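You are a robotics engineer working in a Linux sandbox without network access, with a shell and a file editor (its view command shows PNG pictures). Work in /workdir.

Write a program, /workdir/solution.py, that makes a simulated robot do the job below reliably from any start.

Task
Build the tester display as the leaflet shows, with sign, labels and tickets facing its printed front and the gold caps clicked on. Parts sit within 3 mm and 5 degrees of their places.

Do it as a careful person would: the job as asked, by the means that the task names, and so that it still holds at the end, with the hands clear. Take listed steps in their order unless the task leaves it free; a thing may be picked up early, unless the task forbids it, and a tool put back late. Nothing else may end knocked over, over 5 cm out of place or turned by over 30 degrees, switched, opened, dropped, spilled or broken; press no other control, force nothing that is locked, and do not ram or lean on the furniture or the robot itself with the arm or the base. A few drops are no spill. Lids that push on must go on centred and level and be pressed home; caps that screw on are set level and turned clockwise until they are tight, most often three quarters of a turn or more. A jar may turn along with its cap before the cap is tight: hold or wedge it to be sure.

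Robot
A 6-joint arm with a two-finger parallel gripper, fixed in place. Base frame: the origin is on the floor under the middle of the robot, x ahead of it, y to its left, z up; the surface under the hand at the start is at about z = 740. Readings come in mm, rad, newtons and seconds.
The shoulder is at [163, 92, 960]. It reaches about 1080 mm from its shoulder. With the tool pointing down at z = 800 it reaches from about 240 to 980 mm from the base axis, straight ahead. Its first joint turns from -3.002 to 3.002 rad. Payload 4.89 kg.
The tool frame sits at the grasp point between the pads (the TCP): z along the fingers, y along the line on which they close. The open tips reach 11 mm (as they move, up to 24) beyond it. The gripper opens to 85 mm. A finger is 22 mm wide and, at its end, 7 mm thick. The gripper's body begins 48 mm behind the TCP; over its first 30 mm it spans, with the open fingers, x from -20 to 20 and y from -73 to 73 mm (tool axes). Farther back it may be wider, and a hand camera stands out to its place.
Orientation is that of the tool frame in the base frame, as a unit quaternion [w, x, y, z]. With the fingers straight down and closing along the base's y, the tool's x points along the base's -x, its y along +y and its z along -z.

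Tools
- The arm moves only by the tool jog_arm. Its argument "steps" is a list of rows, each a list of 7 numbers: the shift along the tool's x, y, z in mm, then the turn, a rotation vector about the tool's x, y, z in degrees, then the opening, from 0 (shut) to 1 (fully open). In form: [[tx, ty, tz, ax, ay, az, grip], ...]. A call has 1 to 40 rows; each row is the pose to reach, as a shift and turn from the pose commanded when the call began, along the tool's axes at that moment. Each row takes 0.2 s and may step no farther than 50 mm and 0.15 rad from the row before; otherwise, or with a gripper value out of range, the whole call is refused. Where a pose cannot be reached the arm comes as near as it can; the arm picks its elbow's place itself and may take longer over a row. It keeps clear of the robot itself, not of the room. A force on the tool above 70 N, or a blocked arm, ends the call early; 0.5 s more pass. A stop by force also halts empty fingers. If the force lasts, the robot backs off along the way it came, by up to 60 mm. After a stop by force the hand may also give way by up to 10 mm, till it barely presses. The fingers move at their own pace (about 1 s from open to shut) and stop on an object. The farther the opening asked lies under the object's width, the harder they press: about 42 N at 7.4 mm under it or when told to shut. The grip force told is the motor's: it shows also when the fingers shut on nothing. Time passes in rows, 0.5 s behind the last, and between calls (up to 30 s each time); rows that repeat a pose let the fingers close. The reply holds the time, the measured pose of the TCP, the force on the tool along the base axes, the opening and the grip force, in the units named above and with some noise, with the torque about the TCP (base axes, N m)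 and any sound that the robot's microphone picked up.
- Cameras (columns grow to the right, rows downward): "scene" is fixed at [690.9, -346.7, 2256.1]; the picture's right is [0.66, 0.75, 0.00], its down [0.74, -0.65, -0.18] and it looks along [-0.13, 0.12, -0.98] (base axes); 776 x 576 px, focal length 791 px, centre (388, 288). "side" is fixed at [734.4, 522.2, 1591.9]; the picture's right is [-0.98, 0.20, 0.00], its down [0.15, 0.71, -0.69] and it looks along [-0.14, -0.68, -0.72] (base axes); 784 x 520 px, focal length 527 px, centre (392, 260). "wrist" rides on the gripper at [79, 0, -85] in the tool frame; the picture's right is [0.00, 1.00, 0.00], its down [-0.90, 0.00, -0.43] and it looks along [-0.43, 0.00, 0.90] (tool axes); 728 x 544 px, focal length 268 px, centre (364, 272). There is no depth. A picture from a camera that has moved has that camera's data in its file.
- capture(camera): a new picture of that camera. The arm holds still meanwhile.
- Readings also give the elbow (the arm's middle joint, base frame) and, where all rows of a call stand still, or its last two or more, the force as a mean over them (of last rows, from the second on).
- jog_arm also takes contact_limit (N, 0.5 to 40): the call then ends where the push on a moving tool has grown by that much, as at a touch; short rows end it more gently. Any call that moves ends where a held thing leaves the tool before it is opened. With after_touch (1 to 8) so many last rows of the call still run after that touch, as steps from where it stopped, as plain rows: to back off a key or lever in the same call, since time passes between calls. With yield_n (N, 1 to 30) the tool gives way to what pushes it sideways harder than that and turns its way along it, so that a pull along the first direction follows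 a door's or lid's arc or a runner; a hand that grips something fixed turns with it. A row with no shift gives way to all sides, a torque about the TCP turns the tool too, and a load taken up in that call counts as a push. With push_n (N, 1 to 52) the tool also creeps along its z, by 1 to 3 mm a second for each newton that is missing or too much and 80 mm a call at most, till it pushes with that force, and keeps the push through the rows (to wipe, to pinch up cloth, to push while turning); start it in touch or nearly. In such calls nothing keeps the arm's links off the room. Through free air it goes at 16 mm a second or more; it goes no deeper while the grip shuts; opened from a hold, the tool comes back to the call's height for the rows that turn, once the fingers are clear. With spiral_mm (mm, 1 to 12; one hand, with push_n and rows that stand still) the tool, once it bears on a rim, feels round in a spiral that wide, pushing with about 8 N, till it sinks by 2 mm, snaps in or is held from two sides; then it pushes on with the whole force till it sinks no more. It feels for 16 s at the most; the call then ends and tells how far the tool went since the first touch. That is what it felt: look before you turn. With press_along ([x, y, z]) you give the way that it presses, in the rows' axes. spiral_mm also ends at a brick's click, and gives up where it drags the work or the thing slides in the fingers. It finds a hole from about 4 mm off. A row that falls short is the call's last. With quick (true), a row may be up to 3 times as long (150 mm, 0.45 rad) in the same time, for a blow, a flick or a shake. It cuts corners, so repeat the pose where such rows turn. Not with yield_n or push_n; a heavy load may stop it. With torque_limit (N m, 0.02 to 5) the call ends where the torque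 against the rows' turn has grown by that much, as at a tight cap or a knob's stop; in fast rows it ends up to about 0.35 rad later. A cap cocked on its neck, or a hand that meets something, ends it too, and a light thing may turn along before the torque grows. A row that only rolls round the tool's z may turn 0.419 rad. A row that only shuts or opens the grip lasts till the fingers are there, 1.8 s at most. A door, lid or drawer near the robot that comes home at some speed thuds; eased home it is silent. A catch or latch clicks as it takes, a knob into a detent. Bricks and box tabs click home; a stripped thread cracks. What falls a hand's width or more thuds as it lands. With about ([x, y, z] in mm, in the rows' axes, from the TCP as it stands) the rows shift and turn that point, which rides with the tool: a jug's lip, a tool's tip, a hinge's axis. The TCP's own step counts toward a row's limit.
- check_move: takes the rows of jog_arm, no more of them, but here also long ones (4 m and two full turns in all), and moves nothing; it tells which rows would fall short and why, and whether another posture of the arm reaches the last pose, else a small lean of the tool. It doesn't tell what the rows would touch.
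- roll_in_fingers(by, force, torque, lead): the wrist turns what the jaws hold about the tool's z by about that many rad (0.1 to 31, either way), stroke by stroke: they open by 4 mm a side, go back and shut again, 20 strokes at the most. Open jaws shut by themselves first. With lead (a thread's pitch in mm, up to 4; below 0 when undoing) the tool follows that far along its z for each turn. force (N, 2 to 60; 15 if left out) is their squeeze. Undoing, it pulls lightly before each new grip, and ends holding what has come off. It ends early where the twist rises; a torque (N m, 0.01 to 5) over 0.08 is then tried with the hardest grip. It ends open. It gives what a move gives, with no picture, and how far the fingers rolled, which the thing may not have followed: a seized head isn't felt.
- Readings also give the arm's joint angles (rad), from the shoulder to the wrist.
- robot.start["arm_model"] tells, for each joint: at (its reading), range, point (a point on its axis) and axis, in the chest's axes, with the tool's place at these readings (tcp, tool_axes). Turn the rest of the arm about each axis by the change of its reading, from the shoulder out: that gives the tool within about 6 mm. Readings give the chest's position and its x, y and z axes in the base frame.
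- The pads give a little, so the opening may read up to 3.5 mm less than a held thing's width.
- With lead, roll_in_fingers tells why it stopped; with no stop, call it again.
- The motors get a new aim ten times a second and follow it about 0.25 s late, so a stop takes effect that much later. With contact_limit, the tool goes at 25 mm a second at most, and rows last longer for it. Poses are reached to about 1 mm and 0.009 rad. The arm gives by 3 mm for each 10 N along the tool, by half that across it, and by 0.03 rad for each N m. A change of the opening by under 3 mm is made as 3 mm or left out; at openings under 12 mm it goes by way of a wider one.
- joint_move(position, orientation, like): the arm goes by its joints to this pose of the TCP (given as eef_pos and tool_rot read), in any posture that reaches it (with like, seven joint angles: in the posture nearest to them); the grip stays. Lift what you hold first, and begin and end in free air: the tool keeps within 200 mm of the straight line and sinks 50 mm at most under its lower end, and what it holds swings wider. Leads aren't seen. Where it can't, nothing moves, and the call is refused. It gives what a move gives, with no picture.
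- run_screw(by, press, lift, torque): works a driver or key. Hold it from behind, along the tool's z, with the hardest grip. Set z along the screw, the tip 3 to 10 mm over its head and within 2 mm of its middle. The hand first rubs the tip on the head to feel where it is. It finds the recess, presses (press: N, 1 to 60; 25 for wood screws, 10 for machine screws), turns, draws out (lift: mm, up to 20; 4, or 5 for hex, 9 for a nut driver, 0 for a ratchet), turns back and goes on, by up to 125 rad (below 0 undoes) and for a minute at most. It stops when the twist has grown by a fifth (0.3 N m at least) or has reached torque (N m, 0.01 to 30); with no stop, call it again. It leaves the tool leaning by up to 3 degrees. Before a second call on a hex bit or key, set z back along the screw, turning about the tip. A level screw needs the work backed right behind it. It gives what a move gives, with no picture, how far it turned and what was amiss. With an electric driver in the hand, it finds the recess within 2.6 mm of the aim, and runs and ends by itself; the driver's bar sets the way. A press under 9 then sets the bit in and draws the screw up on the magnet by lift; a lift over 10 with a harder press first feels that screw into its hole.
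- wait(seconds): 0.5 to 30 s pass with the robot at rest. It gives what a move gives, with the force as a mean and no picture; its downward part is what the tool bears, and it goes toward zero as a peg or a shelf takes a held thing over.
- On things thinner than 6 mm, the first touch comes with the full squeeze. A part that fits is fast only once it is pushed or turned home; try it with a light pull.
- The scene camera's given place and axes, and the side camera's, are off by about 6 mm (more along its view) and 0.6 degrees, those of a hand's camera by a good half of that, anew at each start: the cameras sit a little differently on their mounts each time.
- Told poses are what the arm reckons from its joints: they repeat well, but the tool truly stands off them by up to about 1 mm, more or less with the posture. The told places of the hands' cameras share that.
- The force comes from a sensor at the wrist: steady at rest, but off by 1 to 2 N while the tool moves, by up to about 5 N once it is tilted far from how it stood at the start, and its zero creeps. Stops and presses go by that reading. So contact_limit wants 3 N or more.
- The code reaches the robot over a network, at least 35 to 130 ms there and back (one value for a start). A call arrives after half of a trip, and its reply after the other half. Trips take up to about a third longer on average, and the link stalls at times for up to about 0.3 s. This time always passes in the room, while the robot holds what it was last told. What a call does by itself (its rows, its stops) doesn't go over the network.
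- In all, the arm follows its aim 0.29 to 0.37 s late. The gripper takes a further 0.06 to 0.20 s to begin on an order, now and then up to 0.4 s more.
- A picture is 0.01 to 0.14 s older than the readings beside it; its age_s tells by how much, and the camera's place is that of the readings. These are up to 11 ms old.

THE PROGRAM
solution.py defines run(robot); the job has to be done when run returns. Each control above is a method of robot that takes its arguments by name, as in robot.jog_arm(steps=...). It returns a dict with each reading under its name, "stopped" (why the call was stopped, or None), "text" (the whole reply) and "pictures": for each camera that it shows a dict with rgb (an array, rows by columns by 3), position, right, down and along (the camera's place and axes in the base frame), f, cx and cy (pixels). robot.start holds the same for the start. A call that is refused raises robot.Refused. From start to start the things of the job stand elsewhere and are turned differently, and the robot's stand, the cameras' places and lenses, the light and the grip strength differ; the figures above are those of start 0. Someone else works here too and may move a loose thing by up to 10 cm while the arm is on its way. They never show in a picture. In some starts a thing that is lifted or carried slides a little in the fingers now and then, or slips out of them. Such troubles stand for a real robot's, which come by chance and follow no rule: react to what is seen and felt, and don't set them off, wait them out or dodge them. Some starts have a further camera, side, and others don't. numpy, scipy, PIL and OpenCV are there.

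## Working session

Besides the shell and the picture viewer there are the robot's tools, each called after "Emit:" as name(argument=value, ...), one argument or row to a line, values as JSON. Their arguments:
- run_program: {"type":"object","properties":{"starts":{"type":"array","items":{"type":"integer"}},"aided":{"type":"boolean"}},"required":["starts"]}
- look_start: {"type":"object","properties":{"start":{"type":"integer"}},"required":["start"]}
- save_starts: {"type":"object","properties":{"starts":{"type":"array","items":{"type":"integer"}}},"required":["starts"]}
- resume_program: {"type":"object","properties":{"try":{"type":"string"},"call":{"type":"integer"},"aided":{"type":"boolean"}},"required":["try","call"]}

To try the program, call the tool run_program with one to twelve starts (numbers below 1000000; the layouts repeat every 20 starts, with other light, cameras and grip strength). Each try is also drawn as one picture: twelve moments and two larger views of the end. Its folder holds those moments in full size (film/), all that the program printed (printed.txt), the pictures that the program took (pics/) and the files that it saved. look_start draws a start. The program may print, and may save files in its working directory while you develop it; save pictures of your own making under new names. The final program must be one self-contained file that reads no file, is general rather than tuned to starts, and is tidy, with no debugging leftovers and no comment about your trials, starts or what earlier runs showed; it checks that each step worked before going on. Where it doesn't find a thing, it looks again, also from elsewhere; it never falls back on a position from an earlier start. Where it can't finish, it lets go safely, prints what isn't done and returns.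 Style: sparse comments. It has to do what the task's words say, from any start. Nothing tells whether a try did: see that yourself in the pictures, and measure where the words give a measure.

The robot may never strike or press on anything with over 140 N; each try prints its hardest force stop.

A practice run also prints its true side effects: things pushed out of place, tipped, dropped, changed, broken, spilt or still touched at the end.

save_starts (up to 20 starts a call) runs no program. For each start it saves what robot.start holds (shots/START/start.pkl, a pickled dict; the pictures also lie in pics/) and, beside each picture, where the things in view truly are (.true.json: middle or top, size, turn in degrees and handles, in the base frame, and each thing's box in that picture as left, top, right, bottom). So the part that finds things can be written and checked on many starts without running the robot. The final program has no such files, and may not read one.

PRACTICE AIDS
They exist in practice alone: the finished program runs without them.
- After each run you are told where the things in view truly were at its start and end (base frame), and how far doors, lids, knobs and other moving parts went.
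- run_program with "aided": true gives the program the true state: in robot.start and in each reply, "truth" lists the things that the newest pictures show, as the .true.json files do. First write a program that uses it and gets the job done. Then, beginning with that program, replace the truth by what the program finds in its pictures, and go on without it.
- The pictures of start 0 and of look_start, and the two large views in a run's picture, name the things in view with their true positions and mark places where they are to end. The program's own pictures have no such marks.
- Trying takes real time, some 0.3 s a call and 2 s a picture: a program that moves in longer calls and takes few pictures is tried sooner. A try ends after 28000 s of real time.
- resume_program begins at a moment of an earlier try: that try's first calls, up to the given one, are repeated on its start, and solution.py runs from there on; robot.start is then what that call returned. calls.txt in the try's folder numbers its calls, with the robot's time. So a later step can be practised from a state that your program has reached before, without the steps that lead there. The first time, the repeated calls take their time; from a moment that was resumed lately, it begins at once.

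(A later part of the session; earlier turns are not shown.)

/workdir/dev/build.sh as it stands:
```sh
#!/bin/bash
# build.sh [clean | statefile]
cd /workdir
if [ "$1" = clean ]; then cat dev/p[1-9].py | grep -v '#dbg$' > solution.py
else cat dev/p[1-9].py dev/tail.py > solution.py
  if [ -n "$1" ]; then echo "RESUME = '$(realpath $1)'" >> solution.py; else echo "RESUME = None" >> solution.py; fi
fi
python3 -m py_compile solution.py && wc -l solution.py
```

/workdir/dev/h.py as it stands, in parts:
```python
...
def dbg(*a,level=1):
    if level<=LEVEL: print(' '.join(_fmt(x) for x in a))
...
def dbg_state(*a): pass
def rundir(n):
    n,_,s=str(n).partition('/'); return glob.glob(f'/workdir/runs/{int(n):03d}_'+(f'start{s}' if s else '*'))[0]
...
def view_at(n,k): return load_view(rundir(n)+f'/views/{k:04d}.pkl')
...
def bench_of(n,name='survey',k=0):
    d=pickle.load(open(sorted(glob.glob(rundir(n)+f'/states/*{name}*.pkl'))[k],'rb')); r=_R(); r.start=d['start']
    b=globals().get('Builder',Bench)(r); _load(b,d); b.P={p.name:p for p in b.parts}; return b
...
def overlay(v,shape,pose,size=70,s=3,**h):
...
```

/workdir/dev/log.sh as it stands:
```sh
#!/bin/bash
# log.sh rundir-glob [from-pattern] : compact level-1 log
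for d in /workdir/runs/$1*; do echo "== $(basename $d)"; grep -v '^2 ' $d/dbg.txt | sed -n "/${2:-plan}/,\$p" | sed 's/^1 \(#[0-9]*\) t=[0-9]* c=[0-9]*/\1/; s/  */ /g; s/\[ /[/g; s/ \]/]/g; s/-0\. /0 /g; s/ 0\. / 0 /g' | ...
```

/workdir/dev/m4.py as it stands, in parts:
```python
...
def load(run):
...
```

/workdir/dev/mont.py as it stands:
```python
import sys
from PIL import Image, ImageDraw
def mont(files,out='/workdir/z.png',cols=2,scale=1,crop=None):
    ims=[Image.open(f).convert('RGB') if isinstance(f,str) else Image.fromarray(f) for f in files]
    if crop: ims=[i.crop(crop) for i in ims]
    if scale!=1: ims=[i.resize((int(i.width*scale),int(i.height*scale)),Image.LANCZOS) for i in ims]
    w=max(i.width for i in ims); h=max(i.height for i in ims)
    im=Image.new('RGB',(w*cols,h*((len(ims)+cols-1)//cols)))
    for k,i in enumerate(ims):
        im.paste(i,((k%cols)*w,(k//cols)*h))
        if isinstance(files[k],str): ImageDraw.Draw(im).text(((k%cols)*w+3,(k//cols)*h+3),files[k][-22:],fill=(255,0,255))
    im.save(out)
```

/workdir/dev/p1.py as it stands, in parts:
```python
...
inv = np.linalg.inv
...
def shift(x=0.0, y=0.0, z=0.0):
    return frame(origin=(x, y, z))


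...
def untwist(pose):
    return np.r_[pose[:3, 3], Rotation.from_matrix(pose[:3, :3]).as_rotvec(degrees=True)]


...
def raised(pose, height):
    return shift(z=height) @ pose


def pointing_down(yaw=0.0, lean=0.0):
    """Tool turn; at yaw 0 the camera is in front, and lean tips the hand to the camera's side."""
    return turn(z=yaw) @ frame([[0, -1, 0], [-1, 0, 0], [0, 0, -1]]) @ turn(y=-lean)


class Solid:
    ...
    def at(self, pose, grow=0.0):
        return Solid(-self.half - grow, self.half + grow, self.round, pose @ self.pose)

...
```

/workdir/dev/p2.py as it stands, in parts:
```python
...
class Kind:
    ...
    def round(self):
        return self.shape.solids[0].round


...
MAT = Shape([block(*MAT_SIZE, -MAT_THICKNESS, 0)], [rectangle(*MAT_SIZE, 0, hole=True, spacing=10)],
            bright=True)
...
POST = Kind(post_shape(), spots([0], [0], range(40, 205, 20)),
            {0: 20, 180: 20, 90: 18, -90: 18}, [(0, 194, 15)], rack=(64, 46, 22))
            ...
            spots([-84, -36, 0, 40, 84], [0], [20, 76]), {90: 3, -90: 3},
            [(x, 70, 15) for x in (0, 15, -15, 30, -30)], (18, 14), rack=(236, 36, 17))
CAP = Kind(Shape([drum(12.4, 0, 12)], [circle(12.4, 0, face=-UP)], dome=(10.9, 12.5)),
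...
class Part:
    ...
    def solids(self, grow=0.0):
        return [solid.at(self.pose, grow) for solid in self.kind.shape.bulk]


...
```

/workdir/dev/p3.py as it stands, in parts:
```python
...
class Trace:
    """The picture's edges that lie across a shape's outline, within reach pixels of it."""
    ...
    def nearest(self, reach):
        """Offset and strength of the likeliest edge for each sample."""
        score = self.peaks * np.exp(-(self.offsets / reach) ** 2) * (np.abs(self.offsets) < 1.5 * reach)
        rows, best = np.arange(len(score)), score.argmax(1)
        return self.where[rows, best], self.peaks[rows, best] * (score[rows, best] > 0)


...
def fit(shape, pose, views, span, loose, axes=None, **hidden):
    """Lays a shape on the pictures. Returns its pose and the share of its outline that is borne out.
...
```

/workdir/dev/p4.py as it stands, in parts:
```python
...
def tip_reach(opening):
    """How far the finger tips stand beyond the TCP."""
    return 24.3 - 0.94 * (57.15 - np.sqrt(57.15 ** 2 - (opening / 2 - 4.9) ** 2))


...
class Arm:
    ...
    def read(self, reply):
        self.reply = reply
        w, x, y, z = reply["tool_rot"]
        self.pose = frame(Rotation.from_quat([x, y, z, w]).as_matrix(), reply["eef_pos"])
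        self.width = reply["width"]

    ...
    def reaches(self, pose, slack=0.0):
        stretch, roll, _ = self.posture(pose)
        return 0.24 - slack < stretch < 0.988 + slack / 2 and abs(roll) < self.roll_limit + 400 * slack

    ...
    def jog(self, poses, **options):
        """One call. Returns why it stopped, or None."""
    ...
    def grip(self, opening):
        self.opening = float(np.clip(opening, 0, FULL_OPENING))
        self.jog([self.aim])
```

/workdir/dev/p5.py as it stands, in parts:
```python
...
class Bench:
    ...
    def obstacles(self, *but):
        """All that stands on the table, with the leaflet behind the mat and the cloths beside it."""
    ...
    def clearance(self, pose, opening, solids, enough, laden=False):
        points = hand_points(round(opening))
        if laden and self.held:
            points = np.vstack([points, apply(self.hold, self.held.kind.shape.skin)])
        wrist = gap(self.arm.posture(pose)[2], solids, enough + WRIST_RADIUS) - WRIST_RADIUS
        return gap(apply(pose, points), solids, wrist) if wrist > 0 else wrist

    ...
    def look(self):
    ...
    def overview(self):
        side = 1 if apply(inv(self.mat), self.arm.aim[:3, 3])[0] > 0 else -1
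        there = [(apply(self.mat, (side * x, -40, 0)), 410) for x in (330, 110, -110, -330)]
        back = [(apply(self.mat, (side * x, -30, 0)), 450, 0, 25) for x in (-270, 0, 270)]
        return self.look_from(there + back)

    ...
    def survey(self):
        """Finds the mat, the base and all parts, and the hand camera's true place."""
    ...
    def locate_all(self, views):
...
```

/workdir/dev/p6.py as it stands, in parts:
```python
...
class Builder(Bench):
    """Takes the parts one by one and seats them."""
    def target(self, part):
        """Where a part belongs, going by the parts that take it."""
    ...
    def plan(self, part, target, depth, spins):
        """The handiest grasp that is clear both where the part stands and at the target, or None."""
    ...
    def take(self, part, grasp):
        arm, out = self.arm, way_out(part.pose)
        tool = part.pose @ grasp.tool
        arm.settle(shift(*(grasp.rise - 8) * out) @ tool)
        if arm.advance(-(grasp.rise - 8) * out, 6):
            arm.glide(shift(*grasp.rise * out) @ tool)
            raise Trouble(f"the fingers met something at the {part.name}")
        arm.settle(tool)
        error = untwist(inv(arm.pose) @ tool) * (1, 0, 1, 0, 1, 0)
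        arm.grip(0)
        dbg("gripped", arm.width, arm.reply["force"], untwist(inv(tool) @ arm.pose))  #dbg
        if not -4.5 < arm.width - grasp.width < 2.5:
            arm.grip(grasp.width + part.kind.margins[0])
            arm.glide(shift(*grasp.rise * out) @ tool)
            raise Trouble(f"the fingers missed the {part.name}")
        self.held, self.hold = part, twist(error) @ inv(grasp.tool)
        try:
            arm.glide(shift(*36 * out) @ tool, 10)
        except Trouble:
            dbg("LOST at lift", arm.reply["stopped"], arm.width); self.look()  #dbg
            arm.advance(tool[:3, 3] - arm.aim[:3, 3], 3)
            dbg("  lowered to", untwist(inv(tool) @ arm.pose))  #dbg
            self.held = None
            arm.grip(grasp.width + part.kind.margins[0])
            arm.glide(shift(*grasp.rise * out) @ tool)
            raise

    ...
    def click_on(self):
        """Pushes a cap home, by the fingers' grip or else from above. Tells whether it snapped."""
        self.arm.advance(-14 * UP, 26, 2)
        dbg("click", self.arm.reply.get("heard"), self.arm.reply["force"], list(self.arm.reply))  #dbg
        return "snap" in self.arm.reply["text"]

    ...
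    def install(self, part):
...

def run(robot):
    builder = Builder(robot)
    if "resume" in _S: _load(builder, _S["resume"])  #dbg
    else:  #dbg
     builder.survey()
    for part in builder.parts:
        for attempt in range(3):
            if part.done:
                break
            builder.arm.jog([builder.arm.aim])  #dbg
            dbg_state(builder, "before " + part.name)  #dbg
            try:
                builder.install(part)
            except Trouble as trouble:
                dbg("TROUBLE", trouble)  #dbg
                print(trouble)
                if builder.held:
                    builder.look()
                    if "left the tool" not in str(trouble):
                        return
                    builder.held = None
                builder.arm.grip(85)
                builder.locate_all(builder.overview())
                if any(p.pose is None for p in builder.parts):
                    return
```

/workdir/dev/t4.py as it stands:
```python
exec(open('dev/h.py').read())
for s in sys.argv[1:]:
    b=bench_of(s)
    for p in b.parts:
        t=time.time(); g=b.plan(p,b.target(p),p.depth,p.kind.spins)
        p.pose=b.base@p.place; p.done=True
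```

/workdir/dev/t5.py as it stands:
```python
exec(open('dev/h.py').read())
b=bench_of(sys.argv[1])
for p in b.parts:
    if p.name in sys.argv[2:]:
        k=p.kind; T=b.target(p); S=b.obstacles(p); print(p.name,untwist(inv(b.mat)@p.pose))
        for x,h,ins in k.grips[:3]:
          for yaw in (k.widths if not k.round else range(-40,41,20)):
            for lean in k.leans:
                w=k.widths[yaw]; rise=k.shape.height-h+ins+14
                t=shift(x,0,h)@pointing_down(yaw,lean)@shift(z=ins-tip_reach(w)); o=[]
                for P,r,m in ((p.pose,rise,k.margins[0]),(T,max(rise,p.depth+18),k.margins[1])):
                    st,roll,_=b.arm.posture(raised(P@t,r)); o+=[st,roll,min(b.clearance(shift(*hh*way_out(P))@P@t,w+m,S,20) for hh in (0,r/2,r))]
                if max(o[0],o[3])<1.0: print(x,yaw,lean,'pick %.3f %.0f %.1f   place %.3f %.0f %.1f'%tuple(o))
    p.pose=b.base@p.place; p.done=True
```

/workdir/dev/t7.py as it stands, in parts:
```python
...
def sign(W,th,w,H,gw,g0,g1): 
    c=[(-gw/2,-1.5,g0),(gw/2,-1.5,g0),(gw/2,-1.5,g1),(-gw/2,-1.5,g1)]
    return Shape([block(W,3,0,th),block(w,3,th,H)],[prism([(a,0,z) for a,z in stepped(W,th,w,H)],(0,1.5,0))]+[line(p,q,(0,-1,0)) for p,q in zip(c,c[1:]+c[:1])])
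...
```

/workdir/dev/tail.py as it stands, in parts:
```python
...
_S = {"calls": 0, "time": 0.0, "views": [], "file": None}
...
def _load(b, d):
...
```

```bash
cd /workdir && python3 dev/t4.py 9/6 2>&1 | cut -c1-120; sed -i 's/k.grips\[:3\]/k.grips/' dev/t5.py; python3 dev/t5.py 9/6 sign | head -50; python3 - <<'E'
import json,glob
for s in range(20):
    T={}
    for f in glob.glob(f'/workdir/shots/{s}/pics/*.true.json'):
        for t in json.load(open(f))['things']: T[t['name']]=t
    import pickle
    st=pickle.load(open(f'/workdir/shots/{s}/start.pkl','rb'))
    sh=st['arm_model']['point'][0]
    import numpy as np
    c=np.array(T['header sign']['centre'])
    print(s,c,np.round(sh),round(np.hypot(*(c[:2]-np.array(sh)[:2]))), st['chest position'], list(st['pictures']))
E
```

```text
plan left post [0 30 0 0] 3.76
plan right post [90 35 0 0] 14.25
plan sign None inf
plan left cap [70 20 0 0] 4.23
plan right cap [80 0 0 0] 0.96
plan left support [0 15 0 0] 2.11
plan right support [0 15 0 0] 2.11
plan shelf [0 9 0 0] 1.13
plan pink tester [-10 10 0 0] 1.69
plan teal tester [30 10 0 0] 2.17
plan orange tester [30 10 0 0] 1.70
plan purple tester [30 10 0 0] 1.66
plan green pot [0 10 0 0] 1.71
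plan blue pot [0 10 0 0] 4.57
plan brown pot [20 10 0 0] 4.88
plan steel cup [0 10 0 0] 3.29
plan green ticket [90 20 17 0] 18.20
plan blue ticket [90 20 17 0] 18.53
plan brown ticket [90 20 17 0] 18.27
sign [-305.53  128.68    2.33   -2.89   -0.     -0.  ]
0 90 40 pick 0.993 -62 -3.5   place 0.919 -88 20.0
0 -90 -40 pick 0.993 118 -3.5   place 0.919 92 20.0
15 90 35 pick 0.997 -64 7.0   place 0.926 -88 20.0
15 90 40 pick 0.984 -63 -3.9   place 0.916 -89 20.0
15 -90 -35 pick 0.997 116 7.0   place 0.926 92 20.0
15 -90 -40 pick 0.984 117 -3.9   place 0.916 91 20.0
30 90 35 pick 0.987 -65 -3.8   place 0.923 -89 20.0
30 90 40 pick 0.975 -64 -7.9   place 0.914 -91 20.0
30 -90 -35 pick 0.987 115 4.3   place 0.923 91 20.0
30 -90 -40 pick 0.975 116 -5.4   place 0.914 89 20.0
0 [873. -78. 797.] [60.  0.  0.] 817 [-0.1, -0.1, 960.1] ['scene', 'wrist', 'side']
1 [ 908. -113.  797.] [60.  0.  0.] 855 [-0.0, -0.2, 959.9] ['scene', 'wrist', 'side']
2 [ 873. -149.  797.] [60.  0.  0.] 827 [-0.1, -0.0, 960.0] ['scene', 'wrist', 'side']
3 [ 873. -149.  797.] [60.  0.  0.] 827 [0.1, -0.1, 960.1] ['scene', 'wrist', 'side']
4 [ 979. -255.  797.] [60.  0.  0.] 954 [0.0, 0.2, 960.0] ['scene', 'wrist', 'side']
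5 [ 908. -255.  797.] [60.  0.  0.] 886 [0.0, -0.0, 960.1] ['scene', 'wrist', 'side']
6 [1050. -113.  797.] [60.  0.  0.] 996 [0.1, 0.1, 959.8] ['scene', 'wrist', 'side']
7 [ 908. -113.  797.] [60.  0.  0.] 855 [0.0, -0.1, 960.1] ['scene', 'wrist', 'side']
8 [1049. -114.  797.] [60.  0.  0.] 996 [0.1, -0.1, 960.0] ['scene', 'wrist', 'side']
9 [1049. -114.  797.] [60.  0.  0.] 996 [0.2, 0.1, 959.9] ['scene', 'wrist', 'side']
10 [ 943. -149.  797.] [60.  0.  0.] 895 [0.1, 0.0, 960.1] ['scene', 'wrist', 'side']
11 [ 873. -149.  797.] [60.  0.  0.] 827 [-0.1, -0.1, 960.2] ['scene', 'wrist', 'side']
12 [ 873. -219.  797.] [60.  0.  0.] 842 [0.2, 0.1, 959.9] ['scene', 'wrist', 'side']
13 [ 873. -149.  797.] [60.  0.  0.] 827 [-0.0, 0.2, 960.0] ['scene', 'wrist', 'side']
14 [ 979. -113.  797.] [60.  0.  0.] 926 [0.1, -0.1, 960.0] ['scene', 'wrist', 'side']
15 [ 873. -149.  797.] [60.  0.  0.] 827 [0.1, 0.0, 959.8] ['scene', 'wrist', 'side']
16 [908. -43. 797.] [60.  0.  0.] 849 [-0.1, -0.2, 960.1] ['scene', 'wrist', 'side']
17 [ 908. -113.  797.] [60.  0.  0.] 855 [-0.1, -0.0, 960.1] ['scene', 'wrist', 'side']
18 [ 979. -255.  797.] [60.  0.  0.] 954 [-0.0, 0.1, 959.9] ['scene', 'wrist', 'side']
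19 [943. -78. 797.] [60.  0.  0.] 886 [0.1, -0.1, 959.9] ['scene', 'wrist', 'side']
```

Emit:
look_start(
  start=6,
)

```text
time: 0.0
eef_pos: [558.4, 47.1, 1012.1]
tool_rot: [0.0, 0.0, 1.0, 0.0]
force: [0.0, 0.0, 0.0]
moment: [0.0, 0.0, 0.0]
width: 85.1
grip_force: 0.0
joint angles: [-0.176, 0.031, 0.0, 1.88, 1.911, 1.571, -0.176]
elbow: [74.1, 5.2, 1385.0]
chest position: [0.1, 0.1, 959.8]
chest axes: [[1.0, 0.0, 0.0], [0.0, 1.0, 0.0], [0.0, 0.0, 1.0]]
pictures: runs/013_start6/pics/000_scene.png, runs/013_start6/pics/000_wrist.png, runs/013_start6/pics/000_side.png
```

View /workdir/runs/013_start6/pics/000_side.png

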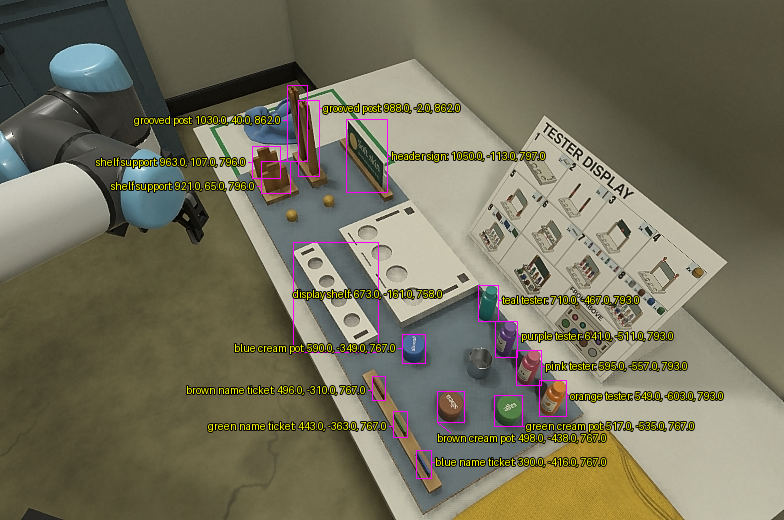

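```bash
cd /workdir && python3 - <<'E'
import pickle,numpy as np
st=pickle.load(open('/workdir/shots/6/start.pkl','rb'))
for k,v in st['arm_model'].items(): print(k,v)
E
```

```text
at [-0.17698, 0.03054, 0.0, 1.88007, 1.91044, 1.57097, -0.17698]
range [[-2.96706, 2.96706], [-1.65806, 1.95477], [0.0, 0.0], [0.03491, 2.86234], [-1.15192, 4.76475], [-2.96706, 2.96706], [-3.05433, 3.05433]]
point [[60.0, 0.0, 0.0], [84.3, 135.8, 0.0], [84.3, 135.8, 0.0], [74.0, 4.6, 424.8], [437.8, -60.4, 294.1], [460.2, 64.6, 294.1], [558.6, 47.0, 194.1]]
axis [[0.0, 0.0, 1.0], [0.176, 0.9844, 0.0], [0.0, 0.0, 0.0], [0.176, 0.9844, 0.0], [-0.176, -0.9844, 0.0], [-0.9844, 0.176, 0.0002], [-0.0002, -0.0001, -1.0]]
slides [False, False, False, False, False, False, False]
tcp [558.6, 47.0, 52.1]
tool_axes [[-1.0, -0.0001, 0.0002], [-0.0001, 1.0, -0.0001], [-0.0002, -0.0001, -1.0]]
```

```bash
cd /workdir && python3 - <<'E'
import re
s=open('dev/p4.py').read()
s=s.replace("stretch < 0.988 + slack / 2","stretch < 0.992 + slack / 3")
open('dev/p4.py','w').write(s)
s=open('dev/p2.py').read()
s=s.replace("(0, 15, -15, 30, -30)], (18, 14)","(0, 15, -15, 25, -25, 35, -35)], (18, 14)")
open('dev/p2.py','w').write(s)
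s=open('dev/p6.py').read()
s=s.replace("        arm.grip(0)\n        dbg(\"gripped\"","        arm.grip(grasp.width - 10)\n        dbg(\"gripped\"")
i=s.index("def run(robot):")
s=s[:i]+'''def run(robot):
    builder = Builder(robot)
    if "resume" in _S: _load(builder, _S["resume"])  #dbg
    else:  #dbg
     builder.survey()
    for part in builder.parts:
        for attempt in range(3):
            if part.done or part.pose is None or not all(h.done for h in part.hosts):
                break
            builder.arm.jog([builder.arm.aim])  #dbg
            dbg_state(builder, "before " + part.name)  #dbg
            try:
                builder.install(part)
            except Trouble as trouble:
                dbg("TROUBLE", trouble, builder.arm.width)  #dbg
                print(part.name, str(trouble)[:70])
                builder.look()
                robot.capture(camera="scene")
                if builder.held:
                    if "left the tool" not in str(trouble) and builder.arm.reply["grip_force"] > 3:
                        return
                    builder.held = None
                builder.arm.grip(85)
                builder.locate_all(builder.overview())
'''
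s=s.replace('''self.arm.reply.get("heard"), self.arm.reply["force"], list(self.arm.reply))''','''self.arm.reply.get("heard"), self.arm.reply["force"], "snap" in self.arm.reply["text"])''')
open('dev/p6.py','w').write(s)
E
python3 dev/t4.py 9/6 2>&1 | head -3; dev/build.sh
```

```text
plan left post [0 30 0 0] 3.76
plan right post [90 40 0 0] 13.30
plan sign [-90 -35 35 0] 18.87
1522 solution.py
```

Emit:
run_program(
  starts=[1,3,6,12],
  aided=true,
)

```text
start 1: the program ran to its end; ended at 18 s after 14 calls; force stops 0; side effects: none; picture: runs/014_start1/film.png
truly, at the start (base frame, mm): shelf support middle [822.0, 107.0, 796.0], turned -135.0 degrees; grooved post middle [889.0, 40.0, 862.0], turned -135.0 degrees; shelf support middle [779.0, 65.0, 796.0], turned -135.0 degrees; grooved post middle [846.0, -2.0, 862.0], turned -135.0 degrees; display shelf middle [532.0, -161.0, 758.0], turned -134.0 degrees; header sign middle [908.0, -113.0, 797.0], turned -135.0 degrees; pink tester middle [454.0, -557.0, 793.0], turned -127.0 degrees; teal tester middle [527.0, -466.0, 793.0], turned -61.0 degrees; orange tester middle [408.0, -603.0, 793.0], turned -120.0 degrees; purple tester middle [500.0, -511.0, 793.0], turned -141.0 degrees; green cream pot middle [389.0, -499.0, 767.0], turned -149.0 degrees; green name ticket middle [302.0, -363.0, 767.0], turned -135.0 degrees; blue cream pot middle [551.0, -555.0, 763.0], turned 62.0 degrees; blue name ticket middle [249.0, -416.0, 767.0], turned -135.0 degrees; brown cream pot middle [447.0, -420.0, 767.0], turned -64.0 degrees; brown name ticket middle [355.0, -310.0, 767.0], turned -135.0 degrees
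truly, at the end (base frame, mm): shelf support middle [822.0, 107.0, 796.0], turned -135.0 degrees; grooved post middle [889.0, 40.0, 862.0], turned -135.0 degrees; shelf support middle [779.0, 65.0, 796.0], turned -135.0 degrees; grooved post middle [846.0, -2.0, 862.0], turned -135.0 degrees; display shelf middle [532.0, -161.0, 758.0], turned -134.0 degrees; header sign middle [908.0, -113.0, 797.0], turned -135.0 degrees; pink tester middle [454.0, -557.0, 793.0], turned -127.0 degrees; teal tester middle [527.0, -466.0, 793.0], turned -61.0 degrees; orange tester middle [408.0, -603.0, 793.0], turned -120.0 degrees; purple tester middle [500.0, -511.0, 793.0], turned -141.0 degrees; green cream pot middle [389.0, -499.0, 767.0], turned -149.0 degrees; green name ticket middle [302.0, -363.0, 767.0], turned -135.0 degrees; blue cream pot middle [551.0, -555.0, 763.0], turned 62.0 degrees; blue name ticket middle [249.0, -416.0, 767.0], turned -135.0 degrees; brown cream pot middle [447.0, -420.0, 767.0], turned -64.0 degrees; brown name ticket middle [355.0, -310.0, 767.0], turned -135.0 degrees
Traceback (most recent call last):
  File "solution.py", line 1518, in run
    _run(spy)
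    ~~~~^^^^^
  File "solution.py", line 1413, in run
    builder.survey()
    ~~~~~~~~~~~~~~^^
  File "solution.py", line 1006, in survey
    raise Trouble("the base isn't to be seen")
<run_path>.Trouble: the base isn't to be seen

start 3: the program ran to its end; ended at 298 s after 159 calls; force stops 0; side effects: display cheek0 is still touched; picture: runs/014_start3/film.png
truly, at the start (base frame, mm): shelf support middle [786.0, 72.0, 796.0], turned -135.0 degrees; grooved post middle [853.0, 5.0, 862.0], turned -135.0 degrees; shelf support middle [744.0, 30.0, 796.0], turned -135.0 degrees; grooved post middle [811.0, -38.0, 862.0], turned -135.0 degrees; display shelf middle [518.0, -218.0, 758.0], turned -137.0 degrees; header sign middle [873.0, -149.0, 797.0], turned -135.0 degrees; pink tester middle [418.0, -593.0, 793.0], turned -127.0 degrees; teal tester middle [522.0, -515.0, 793.0], turned 70.0 degrees; orange tester middle [373.0, -639.0, 793.0], turned -120.0 degrees; purple tester middle [464.0, -547.0, 793.0], turned -141.0 degrees; green cream pot middle [327.0, -550.0, 767.0], turned -128.0 degrees; green name ticket middle [266.0, -398.0, 767.0], turned -135.0 degrees; blue cream pot middle [370.0, -366.0, 767.0], turned 128.0 degrees; blue name ticket middle [213.0, -451.0, 767.0], turned -135.0 degrees; brown cream pot middle [408.0, -513.0, 767.0], turned 145.0 degrees; brown name ticket middle [320.0, -345.0, 767.0], turned -135.0 degrees
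truly, at the end (base frame, mm): shelf support middle [787.0, 72.0, 832.0], turned -135.0 degrees; grooved post middle [744.0, -292.0, 867.0], turned -136.0 degrees; shelf support middle [744.0, 30.0, 796.0], turned -135.0 degrees; grooved post middle [591.0, -444.0, 866.0], turned 45.0 degrees; display shelf middle [518.0, -218.0, 758.0], turned -137.0 degrees; header sign middle [668.0, -367.0, 951.0], turned -135.0 degrees; pink tester middle [418.0, -593.0, 793.0], turned -127.0 degrees; teal tester middle [522.0, -515.0, 793.0], turned 70.0 degrees; orange tester middle [373.0, -639.0, 793.0], turned -120.0 degrees; purple tester middle [464.0, -547.0, 793.0], turned -141.0 degrees; green cream pot middle [327.0, -550.0, 767.0], turned -128.0 degrees; green name ticket middle [266.0, -398.0, 767.0], turned -135.0 degrees; blue cream pot middle [370.0, -366.0, 767.0], turned 128.0 degrees; blue name ticket middle [213.0, -451.0, 767.0], turned -135.0 degrees; brown cream pot middle [408.0, -513.0, 767.0], turned 145.0 degrees; brown name ticket middle [320.0, -345.0, 767.0], turned -135.0 degrees
left support no free way for the hand

start 6: the program ran to its end; ended at 340 s after 182 calls; force stops 0; side effects: display cheek1 is still touched; picture: runs/014_start6/film.png
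truly, at the start (base frame, mm): shelf support middle [963.0, 107.0, 796.0], turned -135.0 degrees; grooved post middle [1030.0, 40.0, 862.0], turned -135.0 degrees; shelf support middle [921.0, 65.0, 796.0], turned -135.0 degrees; grooved post middle [988.0, -2.0, 862.0], turned -135.0 degrees; display shelf middle [673.0, -161.0, 758.0], turned -133.0 degrees; header sign middle [1050.0, -113.0, 797.0], turned -135.0 degrees; pink tester middle [595.0, -557.0, 793.0], turned -127.0 degrees; teal tester middle [710.0, -467.0, 793.0], turned 153.0 degrees; orange tester middle [549.0, -603.0, 793.0], turned -120.0 degrees; purple tester middle [641.0, -511.0, 793.0], turned -141.0 degrees; green cream pot middle [517.0, -535.0, 767.0], turned 131.0 degrees; green name ticket middle [443.0, -363.0, 767.0], turned -135.0 degrees; blue cream pot middle [590.0, -349.0, 767.0], turned 9.0 degrees; blue name ticket middle [390.0, -416.0, 767.0], turned -135.0 degrees; brown cream pot middle [498.0, -438.0, 767.0], turned 47.0 degrees; brown name ticket middle [496.0, -310.0, 767.0], turned -135.0 degrees
truly, at the end (base frame, mm): shelf support middle [892.0, -213.0, 800.0], turned -135.0 degrees; grooved post middle [768.0, -408.0, 866.0], turned 45.0 degrees; shelf support middle [920.0, 65.0, 832.0], turned -135.0 degrees; grooved post middle [920.0, -257.0, 866.0], turned -135.0 degrees; display shelf middle [673.0, -161.0, 758.0], turned -134.0 degrees; header sign middle [845.0, -332.0, 951.0], turned -135.0 degrees; pink tester middle [595.0, -557.0, 793.0], turned -127.0 degrees; teal tester middle [710.0, -467.0, 793.0], turned 153.0 degrees; orange tester middle [549.0, -603.0, 793.0], turned -120.0 degrees; purple tester middle [641.0, -511.0, 793.0],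 turned -141.0 degrees; green cream pot middle [517.0, -535.0, 767.0], turned 131.0 degrees; green name ticket middle [443.0, -363.0, 767.0], turned -135.0 degrees; blue cream pot middle [590.0, -349.0, 767.0], turned 9.0 degrees; blue name ticket middle [390.0, -416.0, 767.0], turned -135.0 degrees; brown cream pot middle [498.0, -438.0, 767.0], turned 47.0 degrees; brown name ticket middle [496.0, -310.0, 767.0], turned -135.0 degrees
right support no free way for the hand

start 12: the program ran to its end; ended at 128 s after 62 calls; force stops 0; side effects: display post1 is still touched; picture: runs/014_start12/film.png
truly, at the start (base frame, mm): shelf support middle [786.0, 1.0, 796.0], turned -135.0 degrees; grooved post middle [853.0, -66.0, 862.0], turned -135.0 degrees; shelf support middle [744.0, -41.0, 796.0], turned -135.0 degrees; grooved post middle [811.0, -108.0, 862.0], turned -135.0 degrees; display shelf middle [481.0, -300.0, 758.0], turned -147.0 degrees; header sign middle [873.0, -219.0, 797.0], turned -135.0 degrees; pink tester middle [419.0, -663.0, 793.0], turned -127.0 degrees; teal tester middle [511.0, -571.0, 793.0], turned -147.0 degrees; orange tester middle [373.0, -709.0, 793.0], turned -120.0 degrees; purple tester middle [465.0, -617.0, 793.0], turned -141.0 degrees; green cream pot middle [349.0, -653.0, 767.0], turned -148.0 degrees; green name ticket middle [267.0, -469.0, 767.0], turned -135.0 degrees; blue cream pot middle [366.0, -448.0, 767.0], turned 127.0 degrees; blue name ticket middle [214.0, -522.0, 767.0], turned -135.0 degrees; brown cream pot middle [312.0, -499.0, 767.0], turned -45.0 degrees; brown name ticket middle [320.0, -416.0, 767.0], turned -135.0 degrees
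truly, at the end (base frame, mm): shelf support middle [786.0, 1.0, 796.0], turned -135.0 degrees; grooved post middle [853.0, -66.0, 862.0], turned -135.0 degrees; shelf support middle [744.0, -41.0, 796.0], turned -135.0 degrees; grooved post middle [743.0, -361.0, 867.0], turned -135.0 degrees; display shelf middle [481.0, -300.0, 758.0], turned -147.0 degrees; header sign middle [873.0, -219.0, 797.0], turned -135.0 degrees; pink tester middle [419.0, -663.0, 793.0], turned -127.0 degrees; teal tester middle [511.0, -571.0, 793.0], turned -147.0 degrees; orange tester middle [373.0, -709.0, 793.0], turned -120.0 degrees; purple tester middle [465.0, -617.0, 793.0], turned -141.0 degrees; green cream pot middle [349.0, -653.0, 767.0], turned -148.0 degrees; green name ticket middle [267.0, -469.0, 767.0], turned -135.0 degrees; blue cream pot middle [366.0, -448.0, 767.0], turned 127.0 degrees; blue name ticket middle [214.0, -522.0, 767.0], turned -135.0 degrees; brown cream pot middle [312.0, -499.0, 767.0], turned -45.0 degrees; brown name ticket middle [320.0, -416.0, 767.0], turned -135.0 degrees
left post the left post doesn't go in
```

```bash
cd /workdir; cat runs/014_start1/dbg.txt | grep -v jog | cut -c1-170 | head -20; W=150 dev/log.sh 014_start3; W=150 dev/log.sh 014_start12
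```

```text
1 #0 t=0 c=1 mat 0.43 [ 608.93 -218.82  749.      0.      0.     45.  ]
2 #0 t=0 c=1  travel 1 10 [330.   -30.7  318.85] [18.00 18.00]
2 #2 t=3 c=1  travel 1 9 [110.   -30.7  318.85] [18.00 18.00]
2 #4 t=5 c=1  travel 1 9 [-110.    -30.7   318.85] [18.00 18.00]
2 #6 t=8 c=1  travel 1 9 [-330.    -30.7   318.85] [18.00 18.00]
2 #8 t=10 c=1  travel 1 6 [-270.   -179.14  325.74] [18.00 18.00]
2 #10 t=12 c=1  travel 1 10 [  -0.   -179.14  325.74] [18.00 18.00]
2 #12 t=15 c=1  travel 1 10 [ 270.   -179.14  325.74] [18.00 18.00]
1 #14 t=18 c=3 plate 0.68 [14.25 78.49 19.86  0.    0.   -0.2 ] 0.46
1 #14 t=18 c=3 plate 0.62 [14.25 77.63 20.06 -0.    0.   -0.12] 0.46
1 #14 t=18 c=3 plate 0.57 [14.26 78.28 19.92  0.    0.   -0.17] 0.46
1 #14 t=18 c=4 plate 0.48 [14.23 79.23 19.97  0.    0.   -0.38] 0.45
1 #14 t=18 c=4 Traceback (most recent call last):
  File "solution.py", line 1518, in run
    _run(spy)
    ~~~~^^^^^
  File "solution.py", line 1413, in run
    builder.survey()
    ~~~~~~~~~~~~~~^^
  File "solution.py", line 1006, in survey
== 014_start3
#30 plan left post [0 0 0 0] 0.00
#34 hover [0.23 0.22 -0.06 0 0 -0.55] 0.97 [0.97]
#34 groove 0.00
#41 gripped 20.00 [-0.20 -0.10 0.50] [-0.16 -0.22 -0.26 -0.26 -0.02 0.43]
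#44 in hand [-0.01 0.14 0.38 0.01 0.01 0.07] 0.67 wide [-1.4 0.14 2.22 -0.01 1.32 0.07] 0.83 20.00
#44 SLID
#44 base [0.01 0.1 -0.22 0 0 -0.02] 1.00
#46 in hand [-0.14 0.02 0 0.02 -0.42 0.06] 0.74 wide [-0.21 0.01 -0.08 0.01 -0.92 0.06] 0.81 20.00
#46 SLID
#46 base [0.14 -0.25 0.05 0 0 -0.01] 1.00
#48 in hand [0.04 0.04 0.04 0.03 0.01 0.06] 0.83 wide [0.17 0.01 0.38 -0.01 1.19 0.05] 0.81 20.00
#48 base [0.35 0.08 0.27 0 0. 0.02] 1.00
#50 descent [0.00 0.00] True -2.15 [0.10 0.00 1.00] [0.06 -0.05 0.02] None [-0.3 0.07 2.16 0.06 -0.09 -0.18]
#53 groove 0.00
#53 SEEN left post [-0.2 0.07 -1.1 -0.14 0.03 0.22] 0.95
#54 plan right post [90 0 0 0] 0.90
#56 hover [0.21 -0.27 -0.04 0 0. 0.54] 0.99 [0.99]
#56 groove 0.76
#61 gripped 17.90 [0.00 -0.10 0.70] [0.19 0.2 -0.22 0.11 0.04 0.01]
#65 in hand [0.13 0.11 0.32 0.05 0.01 0.03] 0.95 wide [-0.84 0.14 1.44 0.06 0.24 -0.01] 0.97 17.90
#65 base [-0.53 -0.08 -0.1 0 0 0.03] 1.00
#70 descent [0.00 0.00] True -0.17 [-0.30 -0.10 0.60] [-0.01 -0.07 -0.01] None [-0.91 0.45 0.17 0.05 -0.04 -0.]
#73 groove 1.21
#73 SEEN right post [0.04 0.23 -0.73 -0.02 -0.31 -0.15] 1.00
#74 plan sign [90 0 0 0] 0.00
#80 hover [0.68 -0.03 0.52 0 0 0.12] 0.86 [0.94 0.75]
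#87 gripped 2.90 [-1.10 0.00 0.60] [-0.25 -0.55 -0.1 -0.12 -0.04 0.07]
#90 in hand [0.08 0.09 -0.01 0 -0.06 0.07] 0.88 wide [0.15 0.08 0.31 0.01 -0.07 0.08] 0.91 2.90
#90 base [0.09 0.37 -0.05 0 0 -0.02] 1.00
#90 host left post [-0.21 0.05 -1.1 -0.27 -0.91 -0.02] 0.91
#90 host right post [-0.03 0.25 -0.74 0 -0.12 -0.38] 0.98
#94 sign entry 0.00 False 56.21 [-0.40 -0.30 0.20] 0.05
#95 sign down True 1.41 [-0.10 0.20 0.90] -0.06
#98 SEEN sign [-1.8 0.22 0.56 0.15 0.07 -0.27] 0.90
#99 plan left cap [80 0 0 0] 0.96
#102 hover [0. 0.07 0.01 0 0. -0.] 0.95 [0.95]
#107 gripped 24.80 [-0.30 -0.10 0.70] [0.03 0.07 -0.53 0.04 0.25 -0.03]
#110 in hand [0.22 0.17 0.36 -0.03 -0.01 -0.] 0.90 wide [0.07 0.17 0.75 -0.03 -1.01 -0.] 0.89 24.80
#110 base [-0.02 -0.23 -0.11 0 0 0.05] 1.00
#110 host left post [-0.21 -0.05 -1.02 0.07 -0.74 -0.36] 0.91
#114 descent [0.00 0.00] True 2.61 [0.00 -0.20 1.20] [0.01 0.03 0.01] None [-0.24 -0.27 -2.61 0.01 -0.01 -0.]
#115 click snap [-0.30 -0.60 18.50] True
#118 SEEN left cap [-2.46 -0.05 -0.13 -0.01 0 0.] 0.81
#119 plan right cap [80 0 0 0] 0.94
#121 hover [0.26 -0.07 -0.19 0 0 0.] 0.98 [0.98]
#131 gripped 24.80 [0.20 0.20 0.90] [0.54 0.37 -0.64 0.25 -0.4 -0.07]
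#134 in hand [-0.08 0.19 0.31 0.01 -0.03 -0.] 0.89 wide [-1.23 0.17 1.67 -0.01 2.1 -0.] 0.89 24.80
#134 base [0 0.03 0.07 0 0 -0.01] 1.00
#134 host right post [-0.05 0.3 -0.61 -0.06 -0.2 -0.74] 0.94
#139 descent [0.00 0.00] True 2.24 [0.10 -0.40 1.20] [0.09 0.00 0.02] None [-0.05 -0.57 -2.24 0.11 0.08 -0.05]
#140 click snap [-0.20 0.20 18.80] True
#143 SEEN right cap [0.07 -0.26 -0.28 -0.01 0.02 -0.] 0.97
#144 plan left support [0 15 0 0] 2.14
#147 hover [0.34 -0.35 0.03 0 0 -0.] 0.93 [0.93]
#156 gripped 8.00 [1.10 -0.50 1.10] [0.23 0.12 -0.25 0.05 -0.05 0.34]
#157 TROUBLE no free way for the hand 8.00
== 014_start12
#28 plan left post [0 0 0 0] 0.00
#31 hover [0.3 -0.13 -0.13 0 0 -0.5] 0.94 [0.94]
#31 groove 0.00
#39 gripped 20.00 [-0.10 -0.40 0.10] [0.13 -0.58 -0.07 0.19 0.17 0.25]
#42 in hand [-0.37 0.16 0.29 -0.38 -0.16 0.04] 0.68 wide [-2.61 0.3 3.03 -0.25 1.71 0.06] 0.79 20.00
#42 SLID
#42 base [-0.21 0.29 0.3 0 0. 0.] 1.00
#44 in hand [-0.1 0.12 0.01 -0.01 -0.38 0.01] 0.75 wide [-0.18 0.13 -0.17 -0.04 -1.32 0.01] 0.83 20.00
#44 SLID
#44 base [0.18 -0.55 -0.47 0 0. 0.01] 0.99
#46 in hand [-0.01 -0.03 -0.02 0 0.03 0.02] 0.77 wide [0 -0.04 -0.02 0 0.03 0.03] 0.77 20.00
#46 base [-0.04 0.47 0.51 0 0 -0.03] 0.99
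#51 descent [0.00 0.00] False -2.92 [-0.40 -0.40 3.10] [0.03 -0.06 0.00] None [-0.44 -0.02 2.93 -0.25 -0.15 0.12]
#53 in hand [0. 0.03 0.03 0.15 -0.12 -0.01] 0.82 wide [0.08 0.03 -0.05 0.15 -0.16 -0.01] 0.82 20.00
#53 base [-0.14 -0.31 0.24 0 0. 0.03] 1.00
#55 descent [0.00 0.00] False -3.17 [0.20 -0.20 1.60] [0.02 -0.01 0.02] None [-0.14 -0.35 3.19 -0.11 -0.27 0.14]
#57 in hand [0.14 -0.01 -0.01 0.05 -0.22 -0.01] 0.80 wide [0.06 0 0.62 0.14 1.04 -0.03] 0.71 20.00
#57 base [0.03 0.13 -0.17 0 0. -0.04] 1.00
#60 descent [0.00 0.00] False -3.00 [-0.40 -0.20 2.20] [0.04 -0.03 0.01] None [-0.62 0.15 3.01 -0.03 -0.13 -0.42]
#60 TROUBLE the left post doesn't go in 20.00
```

```bash
cd /workdir && cat > /tmp/a.py <<'E'
exec(open('dev/h.py').read())
ims=[]
for run,k in (('14/12',42),('14/3',44),('14/3',65)):
    v=view_at(run,k); b=bench_of(run,'before')
    w=20 if k!=65 else 18
    tool=shift(0,0,194)@pointing_down(0 if k!=65 else 90,0)@shift(z=15-tip_reach(w))
    pose=v.tool@inv(tool)
    a=overlay(v,POST.shape,pose,size=0,s=4)[230*4:420*4,304*4:424*4]
    ims+= [a]
    print(untwist(b.error))
mont(ims,'/tmp/a.png',cols=3)
E
python3 /tmp/a.py
```

```text
[-1.29 -3.25  0.72 -0.11 -0.04  0.25]
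[-1.41  0.17 -2.62 -0.19 -0.09 -0.03]
[-1.41  0.17 -2.62 -0.19 -0.09 -0.03]
```

View /tmp/a.png

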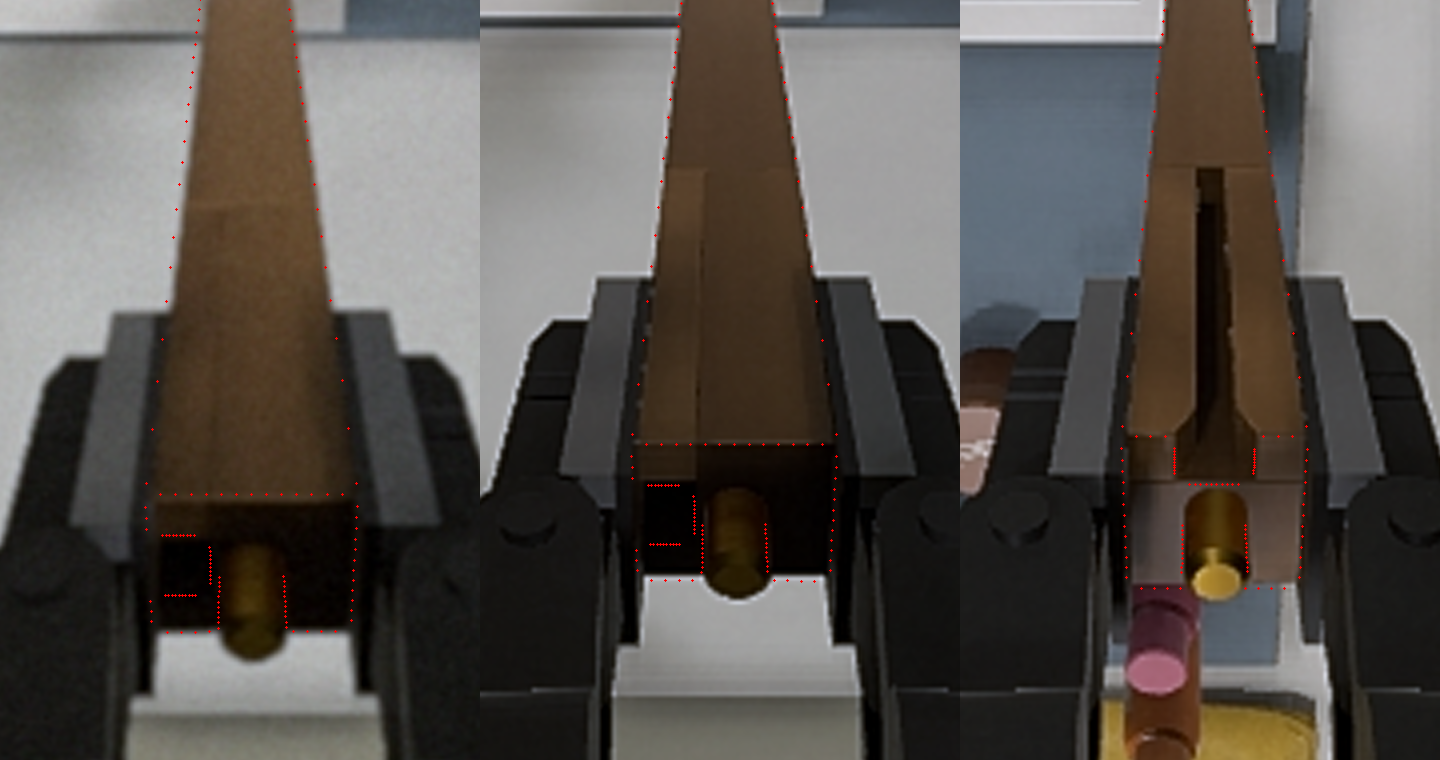

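```bash
cd /workdir && cat > /tmp/a.py <<'E'
exec(open('dev/h.py').read())
for run,k in (('14/12',42),('14/3',44),('14/3',65),('14/6',None),('12/0',None)):
    if k is None:
        k=int([l for l in open(rundir(run)+'/dbg.txt') if 'in hand' in l][0].split()[1][1:])
    v=view_at(run,k)
    w=20 if k!=65 else 18
    tool=shift(0,0,194)@pointing_down(0 if k!=65 else 90,30 if run=='14/6' else 0)@shift(z=15-tip_reach(w))
    pose=v.tool@inv(tool); rgb=v.rgb.copy()
    out=[]
    for g in (1,1.5,2.2):
        v.rgb=255*(rgb/255)**g
        pads=v.tool@shift(z=tip_reach(w)-10)
        p,s=fit(POST.shape,pose,[v],np.zeros(6),(9,.4,9,.4,9,.4),pads)
        t=Trace(v,POST.shape,pose,3); o,st=t.nearest(2.5)
        side=(np.abs(t.normals[:,0])>.9)&(t.points[:,2]<150)&(st>.3)
        sg=np.sign(t.pixels[:,0]-t.pixels[side,0].mean())*np.sign(t.normals[:,0])
        L=side&(t.pixels[:,0]<t.pixels[side,0].mean());R=side&~L
        out.append((g,round(float(np.median((o*sg)[L])+np.median((o*sg)[R]))/2,2),untwist(inv(pads)@p@inv(pose)@pads)[[0,2,4]],round(s,2)))
    print(run,k,*out)
E
python3 /tmp/a.py
cat > /tmp/b.py <<'E'
exec(open('dev/h.py').read())
b=bench_of('14/3','before_left_support'); p=b.P['left support']
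g=b.plan(p,b.target(p),p.depth,p.kind.spins)
b.held,b.hold=p,inv(g.tool)
S=b.obstacles()+[MAT.solids[0].at(b.mat,0.0)]
st=raised(p.pose@g.tool,36); goal=raised(b.target(p)@inv(b.hold),p.depth+18)
print(untwist(inv(b.mat)@st),untwist(inv(b.mat)@goal))
for h in range(0,300,20):
    print(h,[ (round(b.clearance(raised(P,h),8,S,30,True),1),round(b.clearance(raised(P,h),8,S,30,False),1)) for P in (st,goal)])
E
python3 /tmp/b.py
```

```text
14/12 42 (1, -0.39, array([-3.29,  2.86,  0.41]), np.float64(0.79)) (1.5, -0.29, array([-2.28,  1.72,  0.19]), np.float64(0.57)) (2.2, -0.18, array([-0.97,  0.42, -0.12]), np.float64(0.49))
14/3 44 (1, -0.09, array([-1.65,  2.38,  0.45]), np.float64(0.84)) (1.5, -0.05, array([-1.25,  1.9 ,  0.36]), np.float64(0.65)) (2.2, -0.01, array([-0.42,  1.08,  0.15]), np.float64(0.51))
14/3 65 (1, -0.04, array([-1.04,  1.66,  0.19]), np.float64(0.97)) (1.5, -0.03, array([-1.02,  1.62,  0.2 ]), np.float64(0.94)) (2.2, -0.01, array([-0.89,  1.45,  0.19]), np.float64(0.91))
14/6 41 (1, -0.27, array([-0.82,  1.38, -0.18]), np.float64(0.82)) (1.5, -0.21, array([-0.18,  0.65, -0.43]), np.float64(0.71)) (2.2, -0.17, array([-0.71, -0.87, -0.31]), np.float64(0.71))
12/0 41 (1, -0.1, array([-0.73,  1.11,  0.01]), np.float64(0.83)) (1.5, -0.05, array([-0.43,  0.72, -0.07]), np.float64(0.73)) (2.2, 0.01, array([-0.03,  0.18, -0.16]), np.float64(0.59))
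plan left support [0 15 0 0] 2.14
[-401.43  -92.79  115.41 -119.44  119.13   15.72] [-124.07   84.15  118.88 -119.3   119.25   15.71]
0 [(np.float64(25.3), 30.0), (np.float64(9.5), np.float64(9.5))]
20 [(30.0, 30.0), (np.float64(8.2), np.float64(8.2))]
40 [(30.0, 30.0), (np.float64(11.8), np.float64(14.6))]
60 [(30.0, 30.0), (np.float64(11.8), np.float64(26.3))]
80 [(30.0, 30.0), (np.float64(11.8), np.float64(26.2))]
100 [(30.0, 30.0), (np.float64(11.8), np.float64(26.2))]
120 [(30.0, 30.0), (np.float64(8.8), np.float64(23.2))]
140 [(30.0, 30.0), (np.float64(8.8), np.float64(23.1))]
160 [(30.0, 30.0), (np.float64(8.8), np.float64(28.7))]
180 [(30.0, 30.0), (np.float64(8.8), 30.0)]
200 [(30.0, 30.0), (np.float64(9.3), 30.0)]
220 [(30.0, 30.0), (np.float64(24.4), 30.0)]
240 [(30.0, 30.0), (30.0, 30.0)]
260 [(30.0, 30.0), (30.0, 30.0)]
280 [(30.0, 30.0), (30.0, 30.0)]
```

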